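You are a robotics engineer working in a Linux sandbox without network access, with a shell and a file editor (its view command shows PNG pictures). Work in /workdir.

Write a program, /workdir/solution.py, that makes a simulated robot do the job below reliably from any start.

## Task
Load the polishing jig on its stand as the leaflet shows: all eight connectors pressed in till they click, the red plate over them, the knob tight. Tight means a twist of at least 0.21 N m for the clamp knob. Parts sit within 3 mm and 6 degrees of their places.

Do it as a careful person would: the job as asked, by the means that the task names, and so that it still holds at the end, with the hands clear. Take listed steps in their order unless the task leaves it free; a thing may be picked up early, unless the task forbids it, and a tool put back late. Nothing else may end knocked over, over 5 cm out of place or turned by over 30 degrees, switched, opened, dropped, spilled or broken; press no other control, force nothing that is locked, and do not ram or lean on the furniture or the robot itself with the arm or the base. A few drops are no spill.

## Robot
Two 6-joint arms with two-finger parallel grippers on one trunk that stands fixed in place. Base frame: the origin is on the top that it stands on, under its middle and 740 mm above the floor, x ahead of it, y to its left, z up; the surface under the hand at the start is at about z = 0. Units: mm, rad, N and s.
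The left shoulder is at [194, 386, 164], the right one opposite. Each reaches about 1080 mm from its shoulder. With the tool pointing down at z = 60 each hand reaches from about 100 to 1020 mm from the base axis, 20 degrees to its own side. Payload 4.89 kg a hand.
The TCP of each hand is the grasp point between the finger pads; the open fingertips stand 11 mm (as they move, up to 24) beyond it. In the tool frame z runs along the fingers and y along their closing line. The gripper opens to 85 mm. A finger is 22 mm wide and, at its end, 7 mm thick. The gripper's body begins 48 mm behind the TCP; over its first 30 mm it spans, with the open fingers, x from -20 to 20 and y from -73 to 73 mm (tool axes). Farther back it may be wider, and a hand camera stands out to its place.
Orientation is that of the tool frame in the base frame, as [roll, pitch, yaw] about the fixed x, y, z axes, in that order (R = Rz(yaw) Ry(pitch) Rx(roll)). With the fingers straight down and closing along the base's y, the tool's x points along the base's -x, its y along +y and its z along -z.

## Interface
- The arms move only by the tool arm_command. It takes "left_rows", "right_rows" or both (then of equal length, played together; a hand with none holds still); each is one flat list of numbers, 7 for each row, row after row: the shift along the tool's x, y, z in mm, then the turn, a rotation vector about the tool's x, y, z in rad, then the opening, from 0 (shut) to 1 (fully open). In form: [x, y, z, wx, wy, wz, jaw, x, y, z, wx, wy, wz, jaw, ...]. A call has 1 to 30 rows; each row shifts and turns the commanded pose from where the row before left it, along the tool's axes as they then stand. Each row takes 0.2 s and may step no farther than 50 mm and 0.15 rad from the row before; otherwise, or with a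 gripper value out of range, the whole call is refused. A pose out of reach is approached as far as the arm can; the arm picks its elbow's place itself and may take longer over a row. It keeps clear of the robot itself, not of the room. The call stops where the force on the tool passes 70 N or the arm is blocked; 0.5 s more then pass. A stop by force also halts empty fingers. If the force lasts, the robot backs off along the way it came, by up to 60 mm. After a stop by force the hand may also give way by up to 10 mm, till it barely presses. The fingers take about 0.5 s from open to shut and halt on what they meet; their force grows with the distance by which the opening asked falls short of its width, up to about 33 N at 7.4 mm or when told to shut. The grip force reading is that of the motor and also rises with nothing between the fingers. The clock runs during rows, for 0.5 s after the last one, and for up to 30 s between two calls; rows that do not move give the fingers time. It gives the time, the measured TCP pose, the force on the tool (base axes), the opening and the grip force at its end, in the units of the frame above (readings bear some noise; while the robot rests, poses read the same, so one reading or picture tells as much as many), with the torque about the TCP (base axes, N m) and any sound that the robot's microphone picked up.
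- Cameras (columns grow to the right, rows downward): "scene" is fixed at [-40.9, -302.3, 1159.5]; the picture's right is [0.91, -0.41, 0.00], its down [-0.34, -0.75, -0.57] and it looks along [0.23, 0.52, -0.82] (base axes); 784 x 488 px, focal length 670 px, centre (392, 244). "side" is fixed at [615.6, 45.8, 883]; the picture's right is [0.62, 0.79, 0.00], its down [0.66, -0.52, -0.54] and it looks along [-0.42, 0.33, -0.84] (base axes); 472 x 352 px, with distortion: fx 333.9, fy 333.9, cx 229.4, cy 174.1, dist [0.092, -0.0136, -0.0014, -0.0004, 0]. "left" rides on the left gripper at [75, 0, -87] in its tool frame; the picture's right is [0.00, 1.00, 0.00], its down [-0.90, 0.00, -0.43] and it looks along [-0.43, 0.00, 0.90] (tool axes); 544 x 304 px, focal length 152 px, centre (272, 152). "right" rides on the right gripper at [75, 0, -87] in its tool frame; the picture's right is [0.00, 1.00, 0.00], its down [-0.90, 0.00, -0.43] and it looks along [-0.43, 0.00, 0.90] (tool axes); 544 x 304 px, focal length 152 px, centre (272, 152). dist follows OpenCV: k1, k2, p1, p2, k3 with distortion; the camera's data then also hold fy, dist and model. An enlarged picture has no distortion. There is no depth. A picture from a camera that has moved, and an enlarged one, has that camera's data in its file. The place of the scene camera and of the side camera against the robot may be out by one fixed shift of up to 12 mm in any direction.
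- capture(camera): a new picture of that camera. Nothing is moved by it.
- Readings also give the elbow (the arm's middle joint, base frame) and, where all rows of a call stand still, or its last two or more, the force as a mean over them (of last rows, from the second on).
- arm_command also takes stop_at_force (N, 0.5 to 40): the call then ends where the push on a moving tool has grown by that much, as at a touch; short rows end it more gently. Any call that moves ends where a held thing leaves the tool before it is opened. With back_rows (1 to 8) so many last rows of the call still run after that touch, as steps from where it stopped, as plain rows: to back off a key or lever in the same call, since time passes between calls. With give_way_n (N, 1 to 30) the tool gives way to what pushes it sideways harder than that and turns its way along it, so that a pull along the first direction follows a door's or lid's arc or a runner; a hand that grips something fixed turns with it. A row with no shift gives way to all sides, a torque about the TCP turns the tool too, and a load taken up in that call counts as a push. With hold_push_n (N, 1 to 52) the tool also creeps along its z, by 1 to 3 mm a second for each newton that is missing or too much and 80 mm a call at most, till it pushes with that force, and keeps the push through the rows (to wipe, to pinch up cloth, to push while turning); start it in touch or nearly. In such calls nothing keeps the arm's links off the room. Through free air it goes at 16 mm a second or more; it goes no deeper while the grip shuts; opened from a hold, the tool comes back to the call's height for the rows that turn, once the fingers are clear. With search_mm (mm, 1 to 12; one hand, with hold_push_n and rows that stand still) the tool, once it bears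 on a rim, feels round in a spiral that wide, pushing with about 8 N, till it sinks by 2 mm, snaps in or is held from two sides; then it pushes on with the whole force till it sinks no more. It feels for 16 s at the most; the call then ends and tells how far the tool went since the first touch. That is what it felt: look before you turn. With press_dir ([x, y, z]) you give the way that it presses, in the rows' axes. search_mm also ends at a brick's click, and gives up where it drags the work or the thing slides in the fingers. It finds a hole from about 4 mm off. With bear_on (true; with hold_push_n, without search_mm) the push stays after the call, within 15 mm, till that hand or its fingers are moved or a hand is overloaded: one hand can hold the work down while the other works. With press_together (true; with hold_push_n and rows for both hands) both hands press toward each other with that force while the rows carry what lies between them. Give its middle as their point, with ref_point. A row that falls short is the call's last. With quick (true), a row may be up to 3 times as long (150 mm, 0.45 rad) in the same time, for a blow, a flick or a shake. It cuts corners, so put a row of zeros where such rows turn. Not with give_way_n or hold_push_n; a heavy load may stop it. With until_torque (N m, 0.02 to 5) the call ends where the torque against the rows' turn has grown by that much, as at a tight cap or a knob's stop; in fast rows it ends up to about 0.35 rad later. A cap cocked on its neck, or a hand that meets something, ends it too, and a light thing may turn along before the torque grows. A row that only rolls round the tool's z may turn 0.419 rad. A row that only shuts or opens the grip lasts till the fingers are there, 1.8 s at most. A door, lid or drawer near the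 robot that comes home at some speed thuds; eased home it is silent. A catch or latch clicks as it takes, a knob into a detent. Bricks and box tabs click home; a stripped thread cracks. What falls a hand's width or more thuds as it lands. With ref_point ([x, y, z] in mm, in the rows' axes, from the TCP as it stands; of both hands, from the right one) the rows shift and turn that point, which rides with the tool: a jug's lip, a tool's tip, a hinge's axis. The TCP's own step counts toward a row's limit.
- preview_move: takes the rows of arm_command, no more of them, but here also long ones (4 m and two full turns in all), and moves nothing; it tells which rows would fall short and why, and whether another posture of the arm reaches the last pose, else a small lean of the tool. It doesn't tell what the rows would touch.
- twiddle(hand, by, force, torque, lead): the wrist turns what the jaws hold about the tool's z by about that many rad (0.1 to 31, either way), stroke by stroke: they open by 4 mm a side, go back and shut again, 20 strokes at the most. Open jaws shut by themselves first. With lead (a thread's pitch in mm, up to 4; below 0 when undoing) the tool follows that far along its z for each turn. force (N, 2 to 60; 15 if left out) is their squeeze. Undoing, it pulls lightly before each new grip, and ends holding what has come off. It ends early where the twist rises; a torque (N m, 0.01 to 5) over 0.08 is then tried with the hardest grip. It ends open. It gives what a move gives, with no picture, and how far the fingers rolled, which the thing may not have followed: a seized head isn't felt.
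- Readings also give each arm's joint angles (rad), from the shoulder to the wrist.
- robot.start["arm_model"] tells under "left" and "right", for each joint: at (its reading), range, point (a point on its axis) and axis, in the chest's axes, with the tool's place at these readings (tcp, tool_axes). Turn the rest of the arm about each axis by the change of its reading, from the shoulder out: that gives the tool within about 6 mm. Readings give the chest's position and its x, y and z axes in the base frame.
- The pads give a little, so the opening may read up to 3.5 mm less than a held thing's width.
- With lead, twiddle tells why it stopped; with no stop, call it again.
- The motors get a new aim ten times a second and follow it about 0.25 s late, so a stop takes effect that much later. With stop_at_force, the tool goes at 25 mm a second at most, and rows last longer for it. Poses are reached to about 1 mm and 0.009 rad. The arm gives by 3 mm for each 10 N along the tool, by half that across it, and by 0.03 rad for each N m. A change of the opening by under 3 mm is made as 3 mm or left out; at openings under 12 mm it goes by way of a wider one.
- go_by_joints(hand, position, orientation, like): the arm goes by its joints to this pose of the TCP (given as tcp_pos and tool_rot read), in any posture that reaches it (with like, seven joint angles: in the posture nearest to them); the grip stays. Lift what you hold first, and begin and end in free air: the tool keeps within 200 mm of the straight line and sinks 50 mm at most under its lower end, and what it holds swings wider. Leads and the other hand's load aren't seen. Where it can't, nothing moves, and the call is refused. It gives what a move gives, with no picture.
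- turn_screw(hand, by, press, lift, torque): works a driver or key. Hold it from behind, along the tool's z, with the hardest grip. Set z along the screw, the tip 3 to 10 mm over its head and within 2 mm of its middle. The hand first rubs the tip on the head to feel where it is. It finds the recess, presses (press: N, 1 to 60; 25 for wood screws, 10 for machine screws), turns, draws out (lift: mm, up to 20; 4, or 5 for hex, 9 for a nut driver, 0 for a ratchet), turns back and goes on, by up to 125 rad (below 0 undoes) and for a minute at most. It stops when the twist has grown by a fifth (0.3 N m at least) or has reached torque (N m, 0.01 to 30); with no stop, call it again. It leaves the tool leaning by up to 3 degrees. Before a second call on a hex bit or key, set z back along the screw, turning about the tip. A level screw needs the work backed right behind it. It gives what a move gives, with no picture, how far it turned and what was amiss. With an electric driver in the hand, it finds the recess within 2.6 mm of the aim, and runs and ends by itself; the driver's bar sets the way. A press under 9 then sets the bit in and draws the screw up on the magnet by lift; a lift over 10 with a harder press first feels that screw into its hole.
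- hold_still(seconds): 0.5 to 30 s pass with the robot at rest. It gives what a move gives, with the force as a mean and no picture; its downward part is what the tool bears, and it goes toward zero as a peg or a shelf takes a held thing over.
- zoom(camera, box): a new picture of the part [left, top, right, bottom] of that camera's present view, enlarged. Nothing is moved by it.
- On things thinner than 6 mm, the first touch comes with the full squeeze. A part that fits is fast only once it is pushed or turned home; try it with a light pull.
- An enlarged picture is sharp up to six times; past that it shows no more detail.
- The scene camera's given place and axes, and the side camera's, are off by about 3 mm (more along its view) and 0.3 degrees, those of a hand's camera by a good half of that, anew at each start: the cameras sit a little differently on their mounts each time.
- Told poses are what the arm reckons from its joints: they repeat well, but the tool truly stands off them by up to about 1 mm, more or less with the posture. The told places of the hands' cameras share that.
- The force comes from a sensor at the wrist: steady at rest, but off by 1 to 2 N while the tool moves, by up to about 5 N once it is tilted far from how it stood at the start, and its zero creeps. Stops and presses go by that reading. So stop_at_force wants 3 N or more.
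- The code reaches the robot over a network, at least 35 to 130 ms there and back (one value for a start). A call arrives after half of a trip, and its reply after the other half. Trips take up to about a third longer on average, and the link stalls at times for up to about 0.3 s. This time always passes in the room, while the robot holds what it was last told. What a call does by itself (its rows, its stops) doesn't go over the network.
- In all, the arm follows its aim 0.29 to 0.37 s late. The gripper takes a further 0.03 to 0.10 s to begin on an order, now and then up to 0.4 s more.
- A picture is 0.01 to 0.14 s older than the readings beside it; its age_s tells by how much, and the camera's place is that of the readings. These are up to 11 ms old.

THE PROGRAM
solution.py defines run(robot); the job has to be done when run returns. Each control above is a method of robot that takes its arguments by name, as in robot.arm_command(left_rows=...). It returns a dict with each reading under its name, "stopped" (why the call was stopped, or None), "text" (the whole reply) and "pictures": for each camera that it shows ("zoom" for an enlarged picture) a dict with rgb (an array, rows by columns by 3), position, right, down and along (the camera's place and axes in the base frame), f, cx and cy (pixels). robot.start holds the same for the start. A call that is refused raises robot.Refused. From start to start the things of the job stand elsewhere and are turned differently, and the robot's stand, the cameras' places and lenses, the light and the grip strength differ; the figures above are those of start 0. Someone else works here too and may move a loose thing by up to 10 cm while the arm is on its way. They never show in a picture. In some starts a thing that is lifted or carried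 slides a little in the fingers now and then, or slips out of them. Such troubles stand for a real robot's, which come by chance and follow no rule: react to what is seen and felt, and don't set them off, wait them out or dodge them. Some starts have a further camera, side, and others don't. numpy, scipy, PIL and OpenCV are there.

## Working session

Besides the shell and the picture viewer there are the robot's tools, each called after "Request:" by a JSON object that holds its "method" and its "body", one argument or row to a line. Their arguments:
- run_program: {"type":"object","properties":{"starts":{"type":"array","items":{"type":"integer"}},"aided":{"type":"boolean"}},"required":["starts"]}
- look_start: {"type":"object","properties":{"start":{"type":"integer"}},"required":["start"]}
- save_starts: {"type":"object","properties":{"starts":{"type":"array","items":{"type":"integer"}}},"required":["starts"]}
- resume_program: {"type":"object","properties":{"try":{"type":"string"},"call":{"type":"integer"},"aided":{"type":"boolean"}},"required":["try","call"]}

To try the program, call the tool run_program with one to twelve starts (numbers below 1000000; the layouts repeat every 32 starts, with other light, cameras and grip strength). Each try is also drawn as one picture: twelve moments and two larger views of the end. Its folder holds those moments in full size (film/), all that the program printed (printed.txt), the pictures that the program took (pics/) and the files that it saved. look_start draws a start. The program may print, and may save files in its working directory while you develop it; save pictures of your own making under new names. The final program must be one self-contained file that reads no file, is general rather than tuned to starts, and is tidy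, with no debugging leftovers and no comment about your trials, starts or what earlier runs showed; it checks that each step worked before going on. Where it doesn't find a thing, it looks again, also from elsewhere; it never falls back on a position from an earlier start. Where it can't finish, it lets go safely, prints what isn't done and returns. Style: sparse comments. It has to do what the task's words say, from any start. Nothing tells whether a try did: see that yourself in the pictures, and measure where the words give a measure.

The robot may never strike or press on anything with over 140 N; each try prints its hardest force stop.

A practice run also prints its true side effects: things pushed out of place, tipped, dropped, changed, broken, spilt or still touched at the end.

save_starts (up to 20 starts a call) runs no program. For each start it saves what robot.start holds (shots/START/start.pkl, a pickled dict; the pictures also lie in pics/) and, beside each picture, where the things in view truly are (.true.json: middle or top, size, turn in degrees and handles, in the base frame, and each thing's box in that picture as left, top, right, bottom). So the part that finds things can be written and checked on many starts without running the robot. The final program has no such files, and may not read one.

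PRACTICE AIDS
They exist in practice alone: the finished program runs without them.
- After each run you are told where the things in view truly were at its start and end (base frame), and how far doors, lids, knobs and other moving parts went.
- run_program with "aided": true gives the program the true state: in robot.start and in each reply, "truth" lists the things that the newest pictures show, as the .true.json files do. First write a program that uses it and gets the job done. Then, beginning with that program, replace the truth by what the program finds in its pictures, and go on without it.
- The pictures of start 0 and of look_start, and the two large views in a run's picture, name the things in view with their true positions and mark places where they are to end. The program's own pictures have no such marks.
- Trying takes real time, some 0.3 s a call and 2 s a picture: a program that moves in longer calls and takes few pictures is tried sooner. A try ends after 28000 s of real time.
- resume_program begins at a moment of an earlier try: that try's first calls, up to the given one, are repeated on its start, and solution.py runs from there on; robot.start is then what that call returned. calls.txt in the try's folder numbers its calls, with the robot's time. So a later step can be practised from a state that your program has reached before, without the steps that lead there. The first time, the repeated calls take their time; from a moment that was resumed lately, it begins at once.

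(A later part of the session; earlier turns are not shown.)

Request:
{"method": "run_program", "body": {
  "starts": [3,9,11,14,18,7],
  "aided": true
}}

```text
start 3: the program ran to its end; ended at 16 s after 10 calls; force stops 0; side effects: vf base is still touched; picture: runs/015_start3/film.png
truly, at the start (base frame, mm): eight-port jig middle [228.0, 702.0, 34.0], turned 64.0 degrees; hold-down plate middle [374.0, 670.0, 11.0], turned -83.0 degrees; clamp knob middle [299.0, 577.0, 10.0], turned 7.0 degrees; unpolished connector middle [317.0, 285.0, 44.0], turned -122.0 degrees; unpolished connector middle [301.0, 260.0, 44.0], turned -122.0 degrees; unpolished connector middle [285.0, 234.0, 44.0], turned -122.0 degrees; unpolished connector middle [269.0, 209.0, 44.0], turned -122.0 degrees; unpolished connector middle [357.0, 259.0, 44.0], turned -122.0 degrees; unpolished connector middle [341.0, 234.0, 44.0], turned -122.0 degrees; unpolished connector middle [325.0, 209.0, 44.0], turned -122.0 degrees; unpolished connector middle [309.0, 183.0, 44.0], turned -122.0 degrees; clamp bar middle [370.0, -75.0, 10.0], turned -89.0 degrees; plug saddle middle [290.0, -75.0, 18.0], turned -92.0 degrees; connector holder middle [313.0, 234.0, 13.0], turned -122.0 degrees; plug saddle middle [205.0, -75.0, 18.0], turned -88.0 degrees; leaflet middle [569.0, -320.0, 133.0], turned -90.0 degrees
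truly, at the end (base frame, mm): eight-port jig middle [228.0, 702.0, 34.0], turned 64.0 degrees; hold-down plate middle [374.0, 670.0, 11.0], turned -83.0 degrees; clamp knob middle [299.0, 577.0, 10.0], turned 7.0 degrees; unpolished connector middle [317.0, 285.0, 44.0], turned -122.0 degrees; unpolished connector middle [301.0, 260.0, 44.0], turned -122.0 degrees; unpolished connector middle [285.0, 234.0, 44.0], turned -122.0 degrees; unpolished connector middle [269.0, 209.0, 44.0], turned -122.0 degrees; unpolished connector middle [357.0, 259.0, 44.0], turned -122.0 degrees; unpolished connector middle [341.0, 234.0, 44.0], turned -122.0 degrees; unpolished connector middle [325.0, 209.0, 44.0], turned -122.0 degrees; unpolished connector middle [309.0, 183.0, 44.0], turned -122.0 degrees; blue field plug middle [232.0, -489.0, 14.0], turned -87.0 degrees; orange field plug middle [352.0, -490.0, 14.0], turned -88.0 degrees; fixture base middle [232.0, -331.0, 57.0], turned -78.0 degrees
Not done: the right arm can't get to its place

start 9: the program ran to its end; ended at 16 s after 10 calls; force stops 0; side effects: vf base was pushed out of place; vf base is still touched; picture: runs/015_start9/film.png
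truly, at the start (base frame, mm): eight-port jig middle [149.0, 631.0, 34.0], turned -149.0 degrees; hold-down plate middle [376.0, 679.0, 11.0], turned -47.0 degrees; clamp knob middle [364.0, 479.0, 10.0], turned -47.0 degrees; unpolished connector middle [205.0, 350.0, 44.0], turned -88.0 degrees; unpolished connector middle [206.0, 320.0, 44.0], turned -88.0 degrees; unpolished connector middle [208.0, 290.0, 44.0], turned -88.0 degrees; unpolished connector middle [209.0, 260.0, 44.0], turned -88.0 degrees; unpolished connector middle [253.0, 352.0, 44.0], turned -88.0 degrees; unpolished connector middle [254.0, 322.0, 44.0], turned -88.0 degrees; unpolished connector middle [256.0, 292.0, 44.0], turned -88.0 degrees; unpolished connector middle [257.0, 262.0, 44.0], turned -88.0 degrees; clamp bar middle [370.0, -75.0, 10.0], turned -89.0 degrees; plug saddle middle [290.0, -75.0, 18.0], turned -92.0 degrees; plug saddle middle [205.0, -75.0, 18.0], turned -88.0 degrees; leaflet middle [569.0, -320.0, 133.0], turned -90.0 degrees; connector holder middle [231.0, 306.0, 13.0], turned -88.0 degrees
truly, at the end (base frame, mm): eight-port jig middle [149.0, 631.0, 34.0], turned -149.0 degrees; hold-down plate middle [376.0, 679.0, 11.0], turned -47.0 degrees; clamp knob middle [364.0, 479.0, 10.0], turned -47.0 degrees; unpolished connector middle [205.0, 350.0, 44.0], turned -88.0 degrees; unpolished connector middle [206.0, 320.0, 44.0], turned -88.0 degrees; unpolished connector middle [208.0, 290.0, 44.0], turned -88.0 degrees; unpolished connector middle [209.0, 260.0, 44.0], turned -88.0 degrees; unpolished connector middle [253.0, 352.0, 44.0], turned -88.0 degrees; unpolished connector middle [254.0, 322.0, 44.0], turned -88.0 degrees; unpolished connector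 middle [256.0, 292.0, 44.0], turned -88.0 degrees; unpolished connector middle [257.0, 262.0, 44.0], turned -88.0 degrees; blue field plug middle [236.0, -500.0, 14.0], turned -78.0 degrees; orange field plug middle [352.0, -490.0, 14.0], turned -88.0 degrees; fixture base middle [197.0, -370.0, 57.0], turned -50.0 degrees
Not done: the right arm can't get to its place

start 11: the program ran to its end; ended at 810 s after 610 calls; force stops 0; side effects: none; picture: runs/015_start11/film.png
truly, at the start (base frame, mm): eight-port jig middle [340.0, 725.0, 34.0], turned 1.0 degrees; hold-down plate middle [134.0, 695.0, 11.0], turned -28.0 degrees; clamp knob middle [349.0, 282.0, 10.0], turned 88.0 degrees; unpolished connector middle [203.0, 378.0, 44.0], turned -99.0 degrees; unpolished connector middle [199.0, 349.0, 44.0], turned -99.0 degrees; unpolished connector middle [194.0, 319.0, 44.0], turned -99.0 degrees; unpolished connector middle [189.0, 290.0, 44.0], turned -99.0 degrees; unpolished connector middle [251.0, 371.0, 44.0], turned -99.0 degrees; unpolished connector middle [246.0, 341.0, 44.0], turned -99.0 degrees; unpolished connector middle [241.0, 312.0, 44.0], turned -99.0 degrees; unpolished connector middle [237.0, 282.0, 44.0], turned -99.0 degrees; clamp bar middle [370.0, 25.0, 10.0], turned -89.0 degrees; plug saddle middle [290.0, 25.0, 18.0], turned -92.0 degrees; leaflet middle [569.0, -220.0, 133.0], turned -90.0 degrees; plug saddle middle [205.0, 25.0, 18.0], turned -88.0 degrees; connector holder middle [220.0, 330.0, 13.0], turned -99.0 degrees
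truly, at the end (base frame, mm): eight-port jig middle [250.0, 570.0, 56.0], turned 89.0 degrees; hold-down plate middle [251.0, 570.0, 66.0], turned -45.0 degrees; clamp knob middle [250.0, 570.0, 87.0], turned 149.0 degrees; unpolished connector middle [279.0, 598.0, 58.0], turned -90.0 degrees; unpolished connector middle [251.0, 611.0, 58.0], turned -91.0 degrees; unpolished connector middle [222.0, 599.0, 58.0], turned 90.0 degrees; unpolished connector middle [278.0, 542.0, 58.0], turned -91.0 degrees; unpolished connector middle [290.0, 570.0, 58.0], turned 89.0 degrees; unpolished connector middle [250.0, 530.0, 58.0], turned -91.0 degrees; unpolished connector middle [222.0, 542.0, 58.0], turned -91.0 degrees; unpolished connector middle [210.0, 570.0, 58.0], turned 89.0 degrees; connector holder middle [220.0, 330.0, 13.0], turned -99.0 degrees; leaflet middle [552.0, 511.0, 133.0], turned -95.0 degrees

start 14: the program ran to its end; ended at 810 s after 599 calls; force stops 0; side effects: none; picture: runs/015_start14/film.png
truly, at the start (base frame, mm): eight-port jig middle [18.0, -180.0, 34.0], turned -163.0 degrees; hold-down plate middle [87.0, 78.0, 11.0], turned -42.0 degrees; clamp knob middle [253.0, -146.0, 10.0], turned -110.0 degrees; unpolished connector middle [338.0, -306.0, 44.0], turned -40.0 degrees; unpolished connector middle [361.0, -326.0, 44.0], turned -40.0 degrees; unpolished connector middle [384.0, -345.0, 44.0], turned -40.0 degrees; unpolished connector middle [407.0, -364.0, 44.0], turned -40.0 degrees; unpolished connector middle [369.0, -270.0, 44.0], turned -40.0 degrees; unpolished connector middle [392.0, -289.0, 44.0], turned -40.0 degrees; unpolished connector middle [415.0, -308.0, 44.0], turned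 -40.0 degrees; unpolished connector middle [438.0, -328.0, 44.0], turned -40.0 degrees; leaflet middle [479.0, -48.0, 133.0], turned -41.0 degrees; connector holder middle [388.0, -317.0, 13.0], turned -40.0 degrees; plug saddle middle [552.0, -615.0, 18.0], turned -43.0 degrees; plug saddle middle [612.0, -555.0, 18.0], turned -47.0 degrees; clamp bar middle [668.0, -498.0, 10.0], turned -44.0 degrees
truly, at the end (base frame, mm): eight-port jig middle [198.0, -198.0, 56.0], turned -46.0 degrees; hold-down plate middle [198.0, -198.0, 66.0], turned -90.0 degrees; clamp knob middle [198.0, -198.0, 87.0], turned -137.0 degrees; unpolished connector middle [226.0, -227.0, 58.0], turned -45.0 degrees; unpolished connector middle [198.0, -158.0, 58.0], turned -45.0 degrees; unpolished connector middle [170.0, -170.0, 58.0], turned -46.0 degrees; unpolished connector middle [158.0, -198.0, 58.0], turned -46.0 degrees; unpolished connector middle [169.0, -225.0, 58.0], turned 134.0 degrees; unpolished connector middle [227.0, -170.0, 58.0], turned -46.0 degrees; unpolished connector middle [238.0, -198.0, 58.0], turned -45.0 degrees; unpolished connector middle [198.0, -238.0, 58.0], turned 134.0 degrees; connector holder middle [388.0, -317.0, 13.0], turned -40.0 degrees; leaflet middle [479.0, -48.0, 133.0], turned -41.0 degrees

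start 18: the program ran to its end; ended at 939 s after 806 calls; force stops 0; side effects: none; picture: runs/015_start18/film.png
truly, at the start (base frame, mm): eight-port jig middle [292.0, 196.0, 34.0], turned 37.0 degrees; hold-down plate middle [420.0, -113.0, 11.0], turned 71.0 degrees; clamp knob middle [144.0, -305.0, 10.0], turned -47.0 degrees; unpolished connector middle [308.0, -257.0, 44.0], turned -104.0 degrees; unpolished connector middle [301.0, -286.0, 44.0], turned -104.0 degrees; unpolished connector middle [293.0, -315.0, 44.0], turned -104.0 degrees; unpolished connector middle [286.0, -344.0, 44.0], turned -104.0 degrees; unpolished connector middle [355.0, -268.0, 44.0], turned -104.0 degrees; unpolished connector middle [347.0, -297.0, 44.0], turned -104.0 degrees; unpolished connector middle [340.0, -327.0, 44.0], turned -104.0 degrees; unpolished connector middle [332.0, -356.0, 44.0], turned -104.0 degrees; leaflet middle [628.0, -84.0, 133.0], turned -90.0 degrees; clamp bar middle [420.0, -625.0, 10.0], turned -89.0 degrees; plug saddle middle [340.0, -625.0, 18.0], turned -92.0 degrees; plug saddle middle [255.0, -625.0, 18.0], turned -88.0 degrees; leaflet middle [619.0, -870.0, 133.0], turned -90.0 degrees
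truly, at the end (base frame, mm): eight-port jig middle [301.0, -81.0, 56.0], turned 90.0 degrees; hold-down plate middle [301.0, -81.0, 66.0], turned 89.0 degrees; clamp knob middle [301.0, -81.0, 87.0], turned -17.0 degrees; unpolished connector middle [329.0, -52.0, 58.0], turned -90.0 degrees; unpolished connector middle [272.0, -52.0, 58.0], turned -90.0 degrees; unpolished connector middle [301.0, -121.0, 59.0], turned -90.0 degrees; unpolished connector middle [272.0, -109.0, 58.0], turned -90.0 degrees; unpolished connector middle [301.0, -41.0, 58.0], turned -90.0 degrees; unpolished connector middle [329.0, -109.0, 58.0], turned -90.0 degrees; unpolished connector middle [341.0, -81.0, 58.0], turned -90.0 degrees; unpolished connector middle [261.0, -81.0, 59.0], turned -90.0 degrees; connector holder middle [320.0, -306.0, 13.0], turned -104.0 degrees; leaflet middle [628.0, -84.0, 133.0], turned -90.0 degrees

start 7: the program ran to its end; ended at 641 s after 972 calls; force stops 0; side effects: none; picture: runs/015_start7/film.png
truly, at the start (base frame, mm): eight-port jig middle [153.0, 672.0, 34.0], turned 146.0 degrees; hold-down plate middle [428.0, 507.0, 11.0], turned 58.0 degrees; clamp knob middle [199.0, 389.0, 10.0], turned -151.0 degrees; unpolished connector middle [207.0, 284.0, 44.0], turned -86.0 degrees; unpolished connector middle [210.0, 254.0, 44.0], turned -86.0 degrees; unpolished connector middle [212.0, 224.0, 44.0], turned -86.0 degrees; unpolished connector middle [214.0, 194.0, 44.0], turned -86.0 degrees; unpolished connector middle [255.0, 287.0, 44.0], turned -86.0 degrees; unpolished connector middle [258.0, 257.0, 44.0], turned -86.0 degrees; unpolished connector middle [260.0, 228.0, 44.0], turned -86.0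 degrees; unpolished connector middle [262.0, 198.0, 44.0], turned -86.0 degrees; clamp bar middle [420.0, -125.0, 10.0], turned -89.0 degrees; plug saddle middle [340.0, -125.0, 18.0], turned -92.0 degrees; plug saddle middle [255.0, -125.0, 18.0], turned -88.0 degrees
truly, at the end (base frame, mm): eight-port jig middle [300.0, 420.0, 56.0], turned -90.0 degrees; hold-down plate middle [300.0, 420.0, 67.0], turned 45.0 degrees; clamp knob middle [199.0, 389.0, 10.0], turned -151.0 degrees; unpolished connector middle [272.0, 391.0, 58.0], turned -89.0 degrees; unpolished connector middle [301.0, 380.0, 58.0], turned -90.0 degrees; unpolished connector middle [340.0, 420.0, 58.0], turned 90.0 degrees; unpolished connector middle [271.0, 448.0, 58.0], turned -90.0 degrees; unpolished connector middle [328.0, 391.0, 58.0], turned -91.0 degrees; unpolished connector middle [328.0, 448.0, 58.0], turned -90.0 degrees; unpolished connector middle [260.0, 419.0, 58.0], turned 90.0 degrees; unpolished connector middle [300.0, 460.0, 59.0], turned 90.0 degrees
Not done: neither arm can bring the knob to its place
```

```bash
cd /workdir; cat runs/015_start3/log.txt | cut -c1-260; cat runs/015_start9/log.txt | cut -c1-260; grep REAL runs/015*/log.txt
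```

```text
. 0.0 l [350.4 897.7 277.8] f [0.00 0.00 0.00] tq [0.00 0.00 0.00] w 85.3 
. 0.0 r [474.4 20.1 274.8] f [0.00 0.00 0.00] tq [0.00 0.00 0.00] w 85.3 
. 1.1 l [349.9 897.7 319.9] f [0.10 0.10 -0.60] tq [0.00 0.02 -0.02] w 85.3 
. 2.2 r [474.5 19.8 320.2] f [0.00 0.30 -0.20] tq [-0.05 0.00 0.00] w 85.3 
. 8.0 l [-139.9 643.4 320.4] f [0.40 -0.30 -0.50] tq [0.06 0.07 0.00] w 85.3 
! 13.5 r [256.6 -556.1 320.5] f [0.30 -0.30 -0.10] tq [0.04 0.04 0.00] w 85.3 {'stopped': 'row 25 (right hand): the arm was blocked (upper arm on something outside); the commanded pose is now the measu', 'stops so far': 1}
! 14.6 r [256.8 -556.2 320.2] f [0.70 -0.30 0.30] tq [0.03 0.09 0.00] w 85.3 {'stopped': 'row 3 (right hand): the arm was blocked (upper arm on something outside); the commanded pose is now the measur', 'stops so far': 2}
! 15.8 r [252.0 -562.3 320.2] f [0.30 0.00 0.10] tq [0.00 0.05 0.00] w 85.3 {'stopped': 'row 4 (right hand): the arm was blocked; the commanded pose is now the measured one', 'hardest press of base, trunk or arm so f': '50 N', 'stops so far': 3}
REAL 9.9
. 0.0 l [145.7 790.0 264.9] f [0.00 0.00 0.00] tq [0.00 0.00 0.00] w 85.2 
. 0.0 r [472.7 50.3 259.5] f [0.00 0.00 0.00] tq [0.00 0.00 0.00] w 85.2 
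. 1.3 l [145.4 789.4 320.5] f [0.20 1.50 -0.10] tq [-0.23 0.03 -0.01] w 85.2 
. 2.6 r [472.5 50.4 319.8] f [0.00 -0.20 -0.20] tq [0.04 -0.02 -0.02] w 85.2 
. 7.5 l [-140.5 644.3 320.6] f [0.50 0.90 0.30] tq [-0.13 0.08 0.02] w 85.2 
! 13.4 r [255.8 -557.9 320.5] f [-0.60 -0.40 -0.30] tq [0.06 -0.06 -0.01] w 85.2 {'stopped': 'row 26 (right hand): the arm was blocked (upper arm on something outside); the commanded pose is now the measu', 'hardest press of base, trunk or arm so f': '53 N', '
! 14.3 r [255.8 -557.7 320.4] f [-0.40 0.00 0.10] tq [0.01 -0.04 0.00] w 85.2 {'stopped': 'row 2 (right hand): the arm was blocked; the commanded pose is now the measured one', 'hardest press of base, trunk or arm so f': '53 N', 'stops so far': 2}
! 15.9 r [227.4 -590.2 320.9] f [0.10 0.00 -0.20] tq [0.00 -0.01 0.01] w 85.2 {'stopped': 'row 5 (right hand): the arm was blocked (upper arm on something outside); the commanded pose is now the measur', 'hardest press of base, trunk or arm so f': '53 N', 'sto
REAL 10.18
runs/015_start11/log.txt:REAL 1002.77
runs/015_start14/log.txt:REAL 1042.87
runs/015_start18/log.txt:REAL 1117.15
runs/015_start3/log.txt:REAL 9.9
runs/015_start7/log.txt:REAL 784.83
runs/015_start9/log.txt:REAL 10.18
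```

View /workdir/runs/015_start9/film.png

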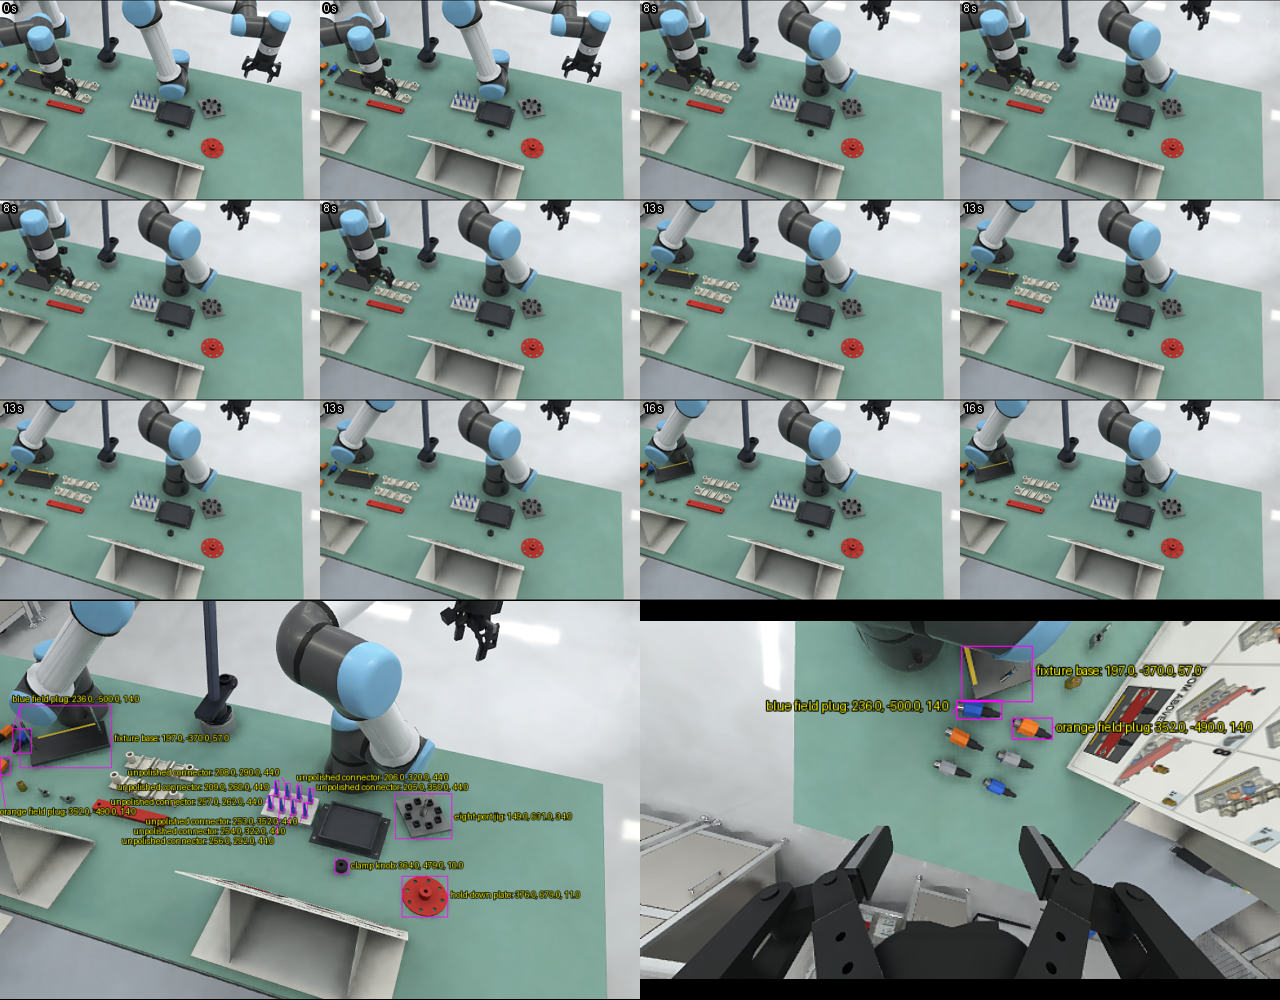

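```bash
cd /workdir && grep -v '^\. ' runs/015_start7/log.txt | grep -v 'match\|FOUND\|preview\|out of reach' | cut -c1-170 | head -75; grep -c 'out of reach' runs/015*/log.txt; grep 'out of reach' runs/015_start7/log.txt | tail -150 | awk 'NR%8==0' ; grep preview runs/015_start7/log.txt | tail -200 | cut -d']' -f2- | cut -c1-200 | sed 's/[0-9.]\+/N/g' | sort | uniq -c | sort -rn | head
```

```text
CAL left False [0.00 0.00 0.00]
STEP load_jig 27.3
CAL left True [-1.45 0.15 -1.15]
PLAN left None 13 -> None 1 lean 0.0 cost 0.02 0.03
  gripped 18.0 [0.3 0.0 44.7 y-165.1 t0.1]
  in hand jig 8 [-0.57 -0.11 -0.22 0.13 0.24 0.06] 0.94 327 true [-0.70 0.49 0.88] yaw -0 tilt 0
  in hand jig 9 [-0.52 -0.02 -0.24 0.07 0.22 -0.00] 0.84 322 true [-0.90 0.21 0.40] yaw -0 tilt 0
  pressed 0.0 0.0 left [0.49 -0.40 2.81] []
STEP load_connector 93.2
PLAN left 0 0 -> 5 2 lean 0.0 cost 0.02 0.1
  gripped 8.0 [0.4 0.0 42.2 y0.1 t0.2]
  in hand connector 14 [0.01 -0.06 -0.14 0.14 0.59 0.00] 0.71 86 true [0.22 0.34 0.56] yaw -0 tilt 1
  in hand connector 16 [-0.02 -0.01 -0.14 0.15 0.53 -0.00] 0.74 85 true [-0.35 -0.13 0.16] yaw 0 tilt 0
! 138.6 l [272.4 449.2 73.5] f [-0.70 0.90 10.0] tq [-0.08 -0.01 0.00] w 8.0 {'heard': 'snap'}
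  pressed 0.0 0.0 left [0.39 0.11 0.76] ['snap']
STEP load_connector 143.4
PLAN left 5 1 -> 6 1 lean -0.1 cost 0.1 0.27
  gripped 8.8 [2.6 0.0 41.7 y90.3 t5.9]
  in hand connector 18 [0.25 0.02 -0.11 -0.01 0.89 0.00] 0.8 61 true [-0.59 -0.24 0.79] yaw 0 tilt 1
  in hand connector 20 [0.33 0.03 -0.16 -0.01 1.04 -0.00] 0.69 78 true [-0.49 -0.47 0.01] yaw 0 tilt 0
! 184.1 l [263.5 420.5 72.8] f [-2.20 -0.60 11.0] tq [-0.11 0.05 0.04] w 8.8 {'heard': 'snap'}
  pressed 0.0 0.0 left [0.34 0.14 0.32] ['snap']
STEP load_connector 188.9
PLAN left 4 0 -> 4 0 lean 0.1 cost 0.07 0.06
  gripped 8.0 [-2.3 0.0 41.6 y-0.0 t5.5]
  in hand connector 22 [-0.18 -0.04 -0.05 -0.23 0.47 -0.02] 0.63 94 true [-0.46 0.33 0.71] yaw -0 tilt 0
  in hand connector 24 [-0.42 -0.06 -0.10 -0.19 0.18 -0.02] 0.74 62 true [-0.85 -0.43 0.74] yaw 0 tilt 0
  pressed 0.0 0.0 left [-0.01 -0.02 4.09] []
! 237.7 l [300.9 461.1 73.6] f [-2.50 -0.60 16.3] tq [-0.02 0.00 0.04] w 8.0 {'heard': 'snap'}
  pressed on [0.09 -0.12 0.89] ['snap']
STEP load_connector 242.7
PLAN left 6 1 -> 3 3 lean 0.0 cost 0.05 0.05
  gripped 8.8 [0.8 0.0 42.2 y89.8 t0.2]
  in hand connector 26 [-0.19 0.10 -0.05 -0.04 0.76 0.00] 0.75 61 true [-0.73 -0.19 1.09] yaw 0 tilt 1
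  in hand connector 28 [-0.25 0.16 -0.07 -0.09 0.71 -0.00] 0.77 64 true [-1.17 0.39 0.82] yaw -0 tilt 0
  pressed 0.0 0.0 left [-0.15 0.07 3.22] []
! 283.5 l [328.0 447.8 73.2] f [-2.10 0.60 14.9] tq [-0.05 0.05 0.03] w 8.8 {'heard': 'snap'}
  pressed on [-0.15 0.17 -0.28] ['snap']
STEP load_connector 288.5
PLAN left 1 0 -> 2 0 lean 0.0 cost 0.02 0.13
  gripped 8.0 [-0.5 0.0 40.8 y0.2 t0.5]
  in hand connector 30 [-0.52 0.24 -0.06 -0.04 0.89 0.00] 0.68 79 true [-0.50 0.09 0.31] yaw -0 tilt 1
  in hand connector 32 [-0.66 0.13 -0.07 0.18 0.68 -0.01] 0.87 54 true [-0.88 -0.14 -0.18] yaw 0 tilt 0
  pressed 0.0 0.0 left [0.06 0.32 4.82] []
! 332.6 l [340.5 417.8 70.8] f [-2.40 -0.70 19.2] tq [-0.06 0.04 0.01] w 8.0 {'heard': 'snap'}
  pressed on [0.06 0.62 -0.68] ['snap']
STEP load_connector 337.6
PLAN left 7 2 -> 1 0 lean 0.0 cost 0.06 0.02
  gripped 8.0 [-0.5 0.0 41.7 y180.0 t0.2]
  in hand connector 34 [-0.09 0.01 -0.04 -0.40 0.67 -0.00] 0.6 53 true [-0.08 0.39 0.14] yaw -0 tilt 1
  in hand connector 36 [-0.17 0.09 -0.01 -0.49 0.60 -0.00] 0.84 55 true [-0.16 0.26 0.77] yaw -0 tilt 0
! 371.8 l [329.1 389.8 72.2] f [-2.70 2.10 11.5] tq [-0.01 0.00 0.00] w 8.0 {'heard': 'snap'}
  pressed 0.0 0.0 left [0.23 -0.01 -0.26] ['snap']
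STEP load_connector 376.6
PLAN left 2 2 -> 0 0 lean -0.1 cost 0.08 0.07
  gripped 8.0 [2.1 0.0 42.0 y179.9 t5.8]
  in hand connector 38 [-0.81 -0.03 -0.03 0.03 0.80 -0.00] 0.88 51 true [-1.50 -0.40 0.49] yaw -0 tilt 0
  in hand connector 40 [-0.70 -0.05 -0.07 -0.02 0.89 0.00] 0.87 54 true [-1.03 -0.01 0.26] yaw 0 tilt 0
  pressed 0.0 0.0 left [-0.00 -0.61 4.05] []
! 415.8 l [301.2 375.2 72.9] f [-0.50 1.00 14.6] tq [0.01 0.00 0.01] w 8.0 {'heard': 'snap'}
  pressed on [0.30 -0.31 0.25] ['snap']
STEP load_connector 420.8
PLAN left 3 0 -> 7 2 lean 0.65 cost 0.35 0.45
  gripped 8.0 [-14.4 0.0 37.2 y-0.3 t37.3]
  in hand connector 42 [-0.70 -0.36 -0.53 -0.00 0.00 -0.00] 0.0 11 true [-0.58 0.19 0.56] yaw -0 tilt 0
  in hand connector 44 [-0.44 1.50 -0.34 0.01 -0.01 0.01] 0.75 12 true [-0.61 0.11 -0.11] yaw -0 tilt 0
  pressed 0.0 0.0 left [0.75 -0.25 9.53] []
  pressed 0.9 0.0 left [0.95 -0.15 9.53] []
  pressed 0.45 0.78 left [0.65 0.85 9.53] []
  pressed -0.45 0.78 left [-0.05 0.75 9.53] []
  pressed -0.9 0.0 left [-0.35 0.15 9.53] []
  pressed -0.45 -0.78 left [-0.25 -0.65 9.33] []
  pressed 0.45 -0.78 left [0.95 -0.75 9.43] []
! 519.2 l [272.3 380.7 69.0] f [1.40 1.60 10.1] tq [-0.30 0.11 0.08] w 8.0 {'heard': 'snap'}
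  pressed 1.72 0.53 left [1.65 0.45 -0.27] ['snap']
runs/015_start11/log.txt:4
runs/015_start14/log.txt:0
runs/015_start18/log.txt:81
runs/015_start3/log.txt:0
runs/015_start7/log.txt:170
runs/015_start9/log.txt:0
  out of reach right None 2 0.0 [862.8 1.14 786.6 -0.95]
  out of reach right None 6 0.0 [862.8 1.14 786.6 -2.00]
  out of reach right None 23 -0.1 [836.8 1.13 759.2 -0.17]
  out of reach right None 14 0.1 [844.8 1.11 767.6 2.17]
  out of reach right None 4 -0.1 [856.7 1.11 780.2 -1.50]
  out of reach right None 23 -0.2 [811.1 1.13 732.5 -0.17]
  out of reach right None 3 -0.2 [838.6 1.08 760.7 -1.26]
  out of reach right None 6 0.2 [850.4 1.19 771.9 -1.95]
  out of reach right None 3 0.1 [875.9 1.17 799.9 -1.18]
  out of reach right None 23 -0.3 [785.8 1.12 706.9 -0.17]
  out of reach right None 3 -0.3 [827.7 1.05 748.4 -1.28]
  out of reach right None 8 0.3 [809.6 1.19 729.8 -2.49]
  out of reach right None 22 -0.4 [764.9 1.15 686.2 0.10]
  out of reach right None 6 -0.2 [878.1 1.09 803.0 -2.06]
  out of reach right None 6 0.4 [841.1 1.25 759.2 -1.91]
  out of reach right None 5 0.4 [867.6 1.25 786.6 -1.62]
  out of reach right None 2 -0.5 [780.4 1.01 697.4 -1.02]
  out of reach right None 6 0.5 [837.8 1.27 753.6 -1.90]
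     69  N right hand would fall short: row N, N, N, N, N (row N: the arm would meet the other arm; short by N mm and N rad; another posture of the arm reaches the last pose)
     42  N right hand would fall short: row N, N, N, N, N, N (row N: the arm would meet the other arm; short by N mm and N rad; another posture of the arm reaches the last pose)
     39  N right hand would fall short: row N, N (row N: the arm would meet the other arm; short by N mm and N rad; another posture of the arm reaches the last pose)
     15  N right hand would fall short: row N, N, N, N, N (row N: joint N at its end (N is at the shoulder); short by N mm and N rad; another posture of the arm reaches the last pose)
      9  N right hand would fall short: row N, N, N (row N: the arm would meet the other arm; short by N mm and N rad; another posture of the arm reaches the last pose)
      7  N right hand would fall short: row N, N, N, N, N, N (row N: the arm would meet the other arm; short by N mm and N rad; no clear posture reaches the last pose from here; it does with th
      6  N right hand would fall short: row N, N (row N: joint N at its end (N is at the shoulder); short by N mm and N rad; another posture of the arm reaches the last pose)
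      6  N right hand would fall short: row N (row N: the arm would meet the other arm; short by N mm and N rad; another posture of the arm reaches the last pose)
      4  N right hand would fall short: row N, N, N, N, N, N (row N: the arm would meet the other arm; short by N mm and N rad; no clear posture reaches the last pose from here; it does with the
      2  N right hand would fall short: row N, N, N, N, N (row N: the arm is stretched; short by N mm and N rad; another posture of the arm reaches the last pose)
```

```bash
cd /workdir && for s in 11 14 18; do echo == $s; grep -v '^\. ' runs/015_start$s/log.txt | grep -v 'match\|FOUND\|preview\|out of reach\|STEP\|gripped\|heard\|twist' | cut -c1-125 | grep -v 'in hand connector' ; done; grep twist runs/015_start1[148]/log.txt | cut -c1-130
```

```text
== 11
CAL left True [-1.05 -0.42 1.27]
PLAN left None 16 -> None 16 lean 0.0 cost 0.0 0.02
  in hand jig 7 [-0.23 0.08 0.25 0.08 0.14 0.17] 0.76 276 true [-1.22 -0.00 0.18] yaw 0 tilt 0
  in hand jig 8 [-0.14 0.06 0.15 0.02 0.13 0.17] 0.93 313 true [-0.80 -0.59 0.83] yaw -0 tilt 0
  pressed 0.0 0.0 left [-0.32 0.20 0.62] []
PLAN left 5 3 -> 3 3 lean -0.1 cost 0.13 0.14
  pressed 0.0 0.0 left [0.03 -0.06 5.32] []
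  pressed on [0.53 -0.06 -1.68] ['snap']
PLAN left 4 0 -> 2 2 lean 0.2 cost 0.12 0.19
  pressed 0.0 0.0 left [-0.08 0.09 -0.96] ['snap']
PLAN left 6 3 -> 4 3 lean -0.1 cost 0.16 0.19
  pressed 0.0 0.0 left [0.30 0.13 4.44] []
  pressed on [1.10 1.03 -1.56] ['snap']
PLAN left 7 3 -> 6 1 lean -0.1 cost 0.2 0.11
  pressed 0.0 0.0 left [0.06 0.33 2.55] []
  pressed on [0.26 0.53 -0.65] ['snap']
PLAN left 0 1 -> 5 1 lean 0.65 cost 0.37 0.46
  pressed 0.0 0.0 left [0.30 0.17 -0.71] ['snap']
PLAN left 1 0 -> 1 2 lean 0.5 cost 0.29 0.33
  pressed 0.0 0.0 left [0.35 -0.22 -0.24] ['snap']
PLAN left 2 3 -> 0 3 lean -0.3 cost 0.25 0.25
  pressed 0.0 0.0 left [0.39 0.44 0.44] ['snap']
PLAN left 3 1 -> 7 1 lean 0.65 cost 0.37 0.46
  pressed 0.0 0.0 left [0.45 0.12 3.57] []
  pressed on [0.55 0.22 -1.03] ['snap']
PLAN left None 17 -> None 11 lean 0.0 cost 0.0 0.0
  in hand plate 48 [-0.08 0.02 -0.49 0.06 0.22 -0.19] 0.97 212 true [-0.21 -0.07 -0.25] yaw -44 tilt 0
  in hand plate 49 [-0.07 0.02 -0.50 0.02 0.27 -0.24] 0.95 168 true [-0.48 -0.13 -0.92] yaw -45 tilt 0
  pressed 0.0 0.0 left [-0.33 0.36 0.69] []
PLAN left None 12 -> None 11 lean 0.0 cost 0.0 0.0
  in hand knob 55 [0.20 0.02 0.06 -0.06 -0.82 0.00] 0.77 98 true [-1.13 -0.19 -0.47] yaw 88 tilt 0
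  in hand knob 56 [0.23 -0.02 0.04 0.11 -0.63 0.00] 0.84 98 true [-0.83 -0.14 -0.05] yaw 87 tilt 0
  pressed 0.0 0.0 left [-0.42 -0.48 0.95] []
  strokes -1.5 1.5
! 734.5 l [250.6 568.7 105.8] f [-0.80 -0.60 0.00] tq [-0.01 -0.01 -0.06] w 29.6 {'stopped': 'row 20 (left hand): the torque 
REAL 1002.77
== 14
CAL right True [0.15 -0.94 0.13]
PLAN right None 5 -> None 5 lean 0.0 cost 0.04 0.0
  in hand jig 7 [-0.18 0.05 -0.28 -0.04 0.00 -2.15] 0.91 359 true [-0.23 0.09 0.19] yaw 3 tilt 0
  in hand jig 8 [-0.19 0.04 -0.32 -0.04 -0.04 -2.16] 0.92 318 true [-0.17 0.35 0.97] yaw 2 tilt 0
  pressed 0.0 0.0 left [0.60 -0.18 1.01] []
PLAN right 7 1 -> 2 3 lean 0.0 cost 0.06 0.08
  pressed 0.0 0.0 left [-0.12 0.04 1.45] ['snap']
PLAN right 6 1 -> 6 1 lean 0.0 cost 0.06 0.04
  pressed 0.0 0.0 left [-0.10 0.25 4.16] []
  pressed on [0.70 0.75 -4.74] ['snap']
PLAN right 0 0 -> 1 0 lean 0.0 cost 0.01 0.02
  pressed 0.0 0.0 left [0.20 0.00 0.35] ['snap']
PLAN right 1 0 -> 0 0 lean 0.0 cost 0.01 0.12
  pressed 0.0 0.0 left [0.39 0.03 -0.03] ['snap']
PLAN right 2 0 -> 7 0 lean 0.1 cost 0.06 0.07
  pressed 0.0 0.0 left [0.22 -0.04 3.89] []
  pressed on [0.22 -0.04 -3.81] ['snap']
PLAN right 4 0 -> 3 2 lean 0.0 cost 0.01 0.03
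  pressed 0.0 0.0 left [-0.13 -0.23 -1.12] ['snap']
PLAN right 3 0 -> 4 0 lean 0.0 cost 0.01 0.12
  pressed 0.0 0.0 left [-0.03 0.07 3.26] []
  pressed on [0.27 -0.23 -0.94] ['snap']
PLAN right 5 0 -> 5 0 lean 0.0 cost 0.01 0.12
  pressed 0.0 0.0 left [0.12 0.58 0.53] ['snap']
PLAN right None 17 -> None 5 lean 0.0 cost 0.0 0.0
  in hand plate 48 [-0.80 0.01 -0.03 0.21 0.26 -6.28] 0.7 171 true [-0.62 0.37 0.39] yaw -36 tilt 1
  in hand plate 49 [-0.69 -0.04 -0.15 0.14 0.21 -6.43] 0.69 163 true [-0.49 0.26 0.87] yaw -36 tilt 0
  pressed 0.0 0.0 left [0.23 0.37 0.68] []
PLAN right None 15 -> None 5 lean 0.0 cost 0.02 0.0
  in hand knob 58 [0.47 0.01 -0.40 -0.13 -0.26 -0.00] 0.8 90 true [1.08 -0.19 -0.24] yaw 70 tilt 3
  in hand knob 59 [0.45 -0.02 -0.41 -0.09 -0.37 0.00] 0.81 89 true [0.81 -0.25 -0.26] yaw 70 tilt 3
  pressed 0.0 0.0 left [0.32 0.33 -0.68] []
  strokes -1.5 1.5
! 734.2 r [198.4 -198.1 106.7] f [-1.10 -0.20 0.40] tq [0.02 -0.12 -0.01] w 30.0 {'stopped': 'row 21 (right hand): the torque
REAL 1042.87
== 18
CAL right True [-0.83 1.20 -2.30]
PLAN right None 9 -> None 9 lean 0.0 cost 0.02 0.0
  in hand jig 7 [-0.32 0.06 -0.09 -0.01 0.05 0.11] 0.9 295 true [-0.41 -0.13 1.08] yaw -0 tilt 1
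  in hand jig 8 [-0.25 0.04 -0.10 0.04 0.07 0.10] 0.81 288 true [-0.45 -0.07 1.01] yaw 0 tilt 0
  pressed 0.0 0.0 left [0.27 0.17 0.79] []
PLAN right 4 1 -> 2 1 lean 0.0 cost 0.05 0.05
  pressed 0.0 0.0 left [-0.05 0.24 0.68] ['snap']
PLAN right 5 1 -> 6 1 lean 0.0 cost 0.05 0.05
  pressed 0.0 0.0 left [0.18 -0.04 -0.04] ['snap']
PLAN right 3 2 -> 7 2 lean 0.0 cost 0.02 0.01
  pressed 0.0 0.0 left [0.14 0.02 4.54] []
  pressed on [0.64 0.02 0.94] ['snap']
PLAN right 7 2 -> 0 2 lean 0.0 cost 0.02 0.12
  pressed 0.0 0.0 left [0.21 -0.05 4.20] []
  pressed on [0.21 -0.05 -0.10] ['snap']
PLAN right 2 2 -> 1 2 lean 0.0 cost 0.02 0.11
  pressed 0.0 0.0 left [0.04 0.19 4.38] []
  pressed on [0.34 0.19 0.18] ['snap']
PLAN right 6 2 -> 5 2 lean 0.0 cost 0.02 0.02
  pressed 0.0 0.0 left [-0.10 -0.13 4.69] []
  pressed on [0.30 -0.33 -0.11] ['snap']
PLAN right 1 2 -> 4 2 lean 0.0 cost 0.02 0.12
  pressed 0.0 0.0 left [0.17 0.38 0.07] ['snap']
PLAN right 0 2 -> 3 2 lean 0.1 cost 0.07 0.06
  pressed 0.0 0.0 left [0.18 0.34 4.36] []
  pressed on [0.48 0.44 -0.64] ['snap']
PLAN right None 15 -> None 9 lean 0.0 cost 0.0 0.0
  in hand plate 48 [-0.07 -0.01 -0.14 0.22 0.34 0.06] 0.99 174 true [-0.38 0.00 1.18] yaw -90 tilt 0
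  in hand plate 49 [-0.09 -0.05 -0.15 0.03 0.39 0.03] 0.93 166 true [-0.59 -0.07 0.63] yaw -90 tilt 0
  pressed 0.0 0.0 left [0.29 -0.19 0.95] []
PLAN left None 6 -> None 3 lean -0.1 cost 0.05 0.05
CAL left False [0.00 0.00 0.00]
SETBACK load_knob the knob has moved
PLAN left None 6 -> None 3 lean -0.1 cost 0.05 0.05
CAL left False [0.00 0.00 0.00]
SETBACK load_knob the knob has moved
PLAN left None 6 -> None 3 lean -0.1 cost 0.05 0.05
CAL left False [0.00 0.00 0.00]
  in hand knob 66 [0.98 -0.70 0.83 0.12 -0.14 -0.01] 0.47 116 true [1.31 -0.56 -0.01] yaw -47 tilt 0
  in hand knob 67 [2.70 -0.73 -0.20 -0.31 -1.05 0.02] 0.33 109 true [1.34 -0.20 -0.23] yaw -47 tilt 0
  pressed 0.0 0.0 left [-0.37 1.24 3.57] []
  strokes -1.5 1.5
! 837.1 l [299.8 -77.9 107.5] f [-1.00 1.60 0.00] tq [-0.01 -0.02 -0.02] w 29.6 {'stopped': 'row 16 (left hand): the torque g
! 910.2 l [298.6 -78.6 107.0] f [0.70 2.00 0.50] tq [-0.06 0.12 -0.22] w 29.9 {'stopped': 'row 3 (left hand): the torque grew
REAL 1117.15
runs/015_start11/log.txt:  twist 37.1 0.07 0.0 [0.18 0.02 -0.04] [0.43 -0.67 0.88]
runs/015_start11/log.txt:  twist 37.1 0.14 0.03 [0.19 0.01 0.01] [-0.15 0.27 0.58]
runs/015_start11/log.txt:  twist 37.1 0.21 0.03 [0.00 0.08 0.04] [0.19 -0.37 0.66]
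runs/015_start11/log.txt:  twist 37.1 0.28 0.03 [-0.08 0.09 0.01] [0.17 0.53 0.37]
runs/015_start11/log.txt:  twist 37.1 0.35 0.03 [-0.12 0.13 0.01] [0.85 0.30 -0.26]
runs/015_start11/log.txt:  twist 37.1 0.42 0.04 [-0.02 0.09 0.04] [-0.26 -0.52 0.93]
runs/015_start11/log.txt:  twist 37.1 0.49 0.04 [-0.07 0.18 0.01] [0.55 -0.26 0.76]
runs/015_start11/log.txt:  twist 37.1 0.56 0.04 [0.01 0.01 0.00] [0.56 -0.43 0.28]
runs/015_start11/log.txt:  twist 37.1 0.63 0.07 [-0.13 0.19 0.03] [0.14 -0.25 0.78]
runs/015_start11/log.txt:  twist 37.1 0.7 0.09 [-0.14 0.19 0.08] [0.61 -0.55 0.60]
runs/015_start11/log.txt:  twist 37.1 0.77 0.09 [0.21 -0.03 0.08] [0.15 -0.36 0.99]
runs/015_start11/log.txt:  twist 37.1 0.84 0.19 [0.14 0.03 0.13] [-3.23 -2.06 0.86]
runs/015_start11/log.txt:  twist 37.1 0.91 0.25 [-0.09 0.03 0.18] [-2.70 -1.05 0.14]
runs/015_start11/log.txt:  twist 37.1 0.98 0.26 [-0.06 0.18 0.23] [0.01 -3.07 0.17]
runs/015_start11/log.txt:  twist 37.1 1.05 0.31 [0.06 0.09 0.20] [-3.52 -3.13 1.13]
runs/015_start14/log.txt:  twist 37.13 0.07 0.03 [-0.08 0.08 0.06] [-0.24 -0.13 0.16]
runs/015_start14/log.txt:  twist 37.13 0.14 0.03 [0.08 -0.09 0.02] [-0.87 -0.56 0.16]
runs/015_start14/log.txt:  twist 37.13 0.21 0.03 [-0.13 0.18 0.02] [-0.54 -0.33 0.50]
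runs/015_start14/log.txt:  twist 37.13 0.28 0.03 [-0.03 0.09 0.07] [-0.40 -0.36 0.41]
runs/015_start14/log.txt:  twist 37.13 0.35 0.03 [0.00 0.07 0.02] [-0.73 -0.08 0.23]
runs/015_start14/log.txt:  twist 37.13 0.42 0.04 [0.02 -0.07 0.08] [-3.56 -0.23 0.60]
runs/015_start14/log.txt:  twist 37.13 0.49 0.06 [-0.01 -0.14 0.12] [-1.17 -0.70 0.39]
runs/015_start14/log.txt:  twist 37.13 0.56 0.08 [0.06 0.00 0.05] [-1.30 -0.44 0.47]
runs/015_start14/log.txt:  twist 37.13 0.63 0.18 [-0.08 -0.02 0.24] [-3.65 -0.93 0.78]
runs/015_start14/log.txt:  twist 37.13 0.7 0.18 [0.09 0.07 -0.02] [-0.56 0.29 0.13]
runs/015_start14/log.txt:  twist 37.13 0.77 0.18 [-0.01 0.04 0.14] [-3.21 -0.36 -0.11]
runs/015_start14/log.txt:  twist 37.13 0.84 0.18 [-0.06 0.01 0.05] [-0.74 -0.24 0.68]
runs/015_start14/log.txt:  twist 37.13 0.91 0.18 [-0.10 0.21 0.07] [-1.10 0.33 0.75]
runs/015_start14/log.txt:  twist 37.13 0.98 0.28 [-0.06 0.03 0.27] [-3.51 0.12 0.62]
runs/015_start14/log.txt:  twist 37.13 1.05 0.28 [0.00 0.02 0.28] [-3.29 -0.16 0.54]
runs/015_start18/log.txt:  twist 36.43 0.07 0.01 [-0.03 0.06 0.05] [-2.05 4.52 1.81]
runs/015_start18/log.txt:  twist 36.43 0.14 0.01 [-0.03 0.10 0.04] [-2.23 4.36 1.81]
runs/015_start18/log.txt:  twist 36.43 0.21 0.03 [-0.09 0.10 0.06] [-2.86 5.09 1.57]
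runs/015_start18/log.txt:  twist 36.43 0.28 0.04 [0.13 0.13 0.08] [-2.62 4.25 1.82]
runs/015_start18/log.txt:  twist 36.43 0.35 0.04 [-0.14 0.01 0.05] [-3.06 2.48 0.75]
runs/015_start18/log.txt:  twist 36.43 0.42 0.04 [-0.06 0.18 0.07] [-1.49 4.96 1.42]
runs/015_start18/log.txt:  twist 36.43 0.49 0.04 [-0.04 -0.01 0.06] [-2.97 2.04 0.63]
runs/015_start18/log.txt:  twist 36.43 0.56 0.04 [0.07 0.10 0.08] [-1.67 3.90 1.04]
runs/015_start18/log.txt:  twist 36.43 0.63 0.05 [-0.02 0.08 0.06] [-2.86 1.86 0.50]
runs/015_start18/log.txt:  twist 36.43 0.7 0.05 [0.01 0.10 0.06] [-2.74 1.48 0.01]
runs/015_start18/log.txt:  twist 36.43 0.77 0.05 [-0.10 0.13 0.04] [-2.28 1.50 0.64]
runs/015_start18/log.txt:  twist 36.43 0.84 0.05 [0.02 0.16 0.03] [-2.26 0.66 1.34]
runs/015_start18/log.txt:  twist 36.43 0.91 0.05 [-0.04 0.23 0.04] [-2.48 2.20 0.78]
runs/015_start18/log.txt:  twist 36.43 0.98 0.05 [0.03 0.06 0.05] [-3.33 1.86 0.92]
runs/015_start18/log.txt:  twist 36.43 1.05 0.05 [-0.18 0.36 0.02] [-3.07 1.81 1.22]
runs/015_start18/log.txt:  twist 37.69 0.07 0.16 [0.03 0.15 0.18] [-3.89 4.40 2.72]
runs/015_start18/log.txt:  twist 37.69 0.14 0.26 [-0.02 0.14 0.23] [-2.25 3.56 1.29]
runs/015_start18/log.txt:  twist 37.69 0.21 0.26 [0.05 0.28 0.21] [-4.95 5.44 2.56]
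runs/015_start18/log.txt:  twist 37.69 0.28 0.38 [0.11 0.17 0.33] [-3.82 4.08 1.53]
```

```bash
cd /workdir && grep 'preview' runs/015_start18/log.txt | cut -d']' -f2- | cut -c1-170 | sed 's/[0-9.]\+/N/g; s/row N\(, N\)*/row/' | sort | uniq -c | sort -rn | head -5; grep 'out of reach' runs/015_start18/log.txt | awk 'NR%8==1'; grep -h 'out of reach\|preview' runs/015_start11/log.txt | cut -c1-200; grep 'out of reach left' runs/015_start7/log.txt | head; grep -h 'match' runs/015_start1[148]/log.txt | awk '{print $2, $(NF-2)}' | sort | awk '{a[$1]=a[$1]" "$2} END{for(k in a) print k, a[k]}' | cut -c1-200
```

```text
     39  N left hand would fall short: row (row N: the arm would meet the other arm; short by N mm and N rad; no clear posture reaches the last pose f
     39  N left hand would fall short: row (row N: the arm would meet the other arm; short by N mm and N rad; another posture of the arm reaches the l
     15  N left hand would fall short: row (row N: the arm would meet the other arm; short by N mm and N rad; another posture of the arm reaches the la
     10  N left hand would fall short: row (row N: the arm would meet the other arm; short by N mm and N rad; no clear posture reaches the last pose fr
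      8  N left hand would fall short: row (row N: the arm would meet the other arm; short by N mm and N rad; no clear posture reaches the last pose 
  out of reach left None 7 0.0 [718.2 -1.27 627.5 0.04]
  out of reach left None 3 0.0 [718.2 -1.27 627.5 1.09]
  out of reach left None 22 0.0 [718.2 -1.27 627.5 2.39]
  out of reach left None 8 0.1 [742.2 -1.26 653.1 -0.22]
  out of reach left None 10 0.0 [717.9 -1.27 627.1 -0.75]
  out of reach left None 14 0.0 [717.9 -1.27 627.1 -1.79]
  out of reach left None 16 0.0 [717.9 -1.27 627.1 -2.32]
  out of reach left None 6 0.0 [718.2 -1.27 627.4 0.30]
  out of reach left None 2 0.0 [718.2 -1.27 627.4 1.35]
  out of reach left None 21 0.0 [718.2 -1.27 627.4 2.66]
  out of reach left None 6 0.1 [744.1 -1.28 654.8 0.29]
    preview left [186.7 285.7 147.2 y-98.8 t11.5] 8 left hand would fall short: row 10 (row 10: the arm would meet the robot's body; short by 12.0 mm and 0.0 rad; another posture of the arm reaches th
    preview left [186.7 285.7 147.2 y-98.8 t11.5] 8 left hand would fall short: row 10 (row 10: the arm would meet the robot's body; short by 12.0 mm and 0.0 rad; another posture of the arm reaches th
    preview left [186.7 285.7 147.2 y-98.8 t11.5] 8 left hand would fall short: row 10 (row 10: the arm would meet the robot's body; short by 12.0 mm and 0.0 rad; another posture of the arm reaches th
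  out of reach left 0 2 -0.2 [171.4 -0.33 151.3 -1.75]
    preview left [186.7 285.7 147.2 y81.2 t11.5] 8 left hand would fall short: row 10, 11 (row 10: the arm would meet the robot's body; short by 12.0 mm and 0.0 rad; no clear posture reaches the last 
  out of reach left 0 0 0.2 [171.4 -0.33 151.3 1.39]
    preview left [197.0 318.4 147.2 y-9.1 t11.5] 10 left hand would fall short: row 11, 12, 13 (row 11: the arm would meet the robot's body; short by 11.0 mm and 0.0 rad; another posture of the arm re
    preview left [197.0 318.4 147.2 y-9.1 t11.5] 10 left hand would fall short: row 11, 12, 13 (row 11: the arm would meet the robot's body; short by 11.0 mm and 0.0 rad; another posture of the arm re
    preview left [197.0 318.4 147.2 y-9.1 t11.5] 10 left hand would fall short: row 11, 12, 13 (row 11: the arm would meet the robot's body; short by 11.0 mm and 0.0 rad; another posture of the arm re
  out of reach left 1 3 -0.2 [167.5 0.14 164.4 -2.85]
    preview left [192.3 311.8 146.1 y80.9 t22.9] 7 left hand would fall short: row 9 (row 9: the arm would meet the robot's body; short by 6.0 mm and 0.0 rad; another posture of the arm reaches the la
    preview left [192.3 311.8 146.1 y80.9 t22.9] 7 left hand would fall short: row 9 (row 9: the arm would meet the robot's body; short by 6.0 mm and 0.0 rad; another posture of the arm reaches the la
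    preview left [192.3 311.8 146.1 y80.9 t22.9] 7 left hand would fall short: row 9 (row 9: the arm would meet the robot's body; short by 6.0 mm and 0.0 rad; another posture of the arm reaches the la
  out of reach left 1 0 0.4 [190.6 -0.43 155.5 1.28]
  out of reach left 3 2 -0.1 [176.3 -0.18 157.0 -1.82]
  out of reach left 7 2 -0.2 [166.6 0.78 173.0 2.36]
  out of reach left 3 1 0.2 [199.1 0.00 181.4 -0.07]
  out of reach left 3 0 0.1 [176.3 -0.18 157.0 1.32]
  out of reach left 3 1 0.1 [174.8 -0.01 163.1 -0.08]
  out of reach left 7 0 0.2 [166.6 0.78 173.0 -0.78]
stand  0.79 0.93 0.95 0.98 0.99 1.00
plate  0.61 0.61 0.62 0.62 0.63 0.87 0.92 0.94 0.96 0.96 0.99 1.00 1.00 1.00 1.00
knob  0.07 0.10 0.62 0.63 0.66 0.78 0.85 0.89 0.91 0.93 0.94 0.96
holder  0.68 0.70 0.71 0.73 0.74 0.74 0.79 0.80 0.81 0.83 0.83 0.84 0.85 0.86 0.86 0.86 0.86 0.87 0.88 0.88 0.88 0.88 0.89 0.89 0.89 0.91 0.91
jig  0.51 0.77 0.77 0.80 0.82 0.84 0.85 0.86 0.87 0.87 0.88 0.88 0.89 0.90 0.91 0.91 0.91 0.91 0.92 0.92 0.92 0.92 0.92 0.93 0.93 0.94 0.96 0.96 0.98 0.98 0.98 0.99 0.99 1.00 1.00 1.00 1.00 1.00 1.00 
```

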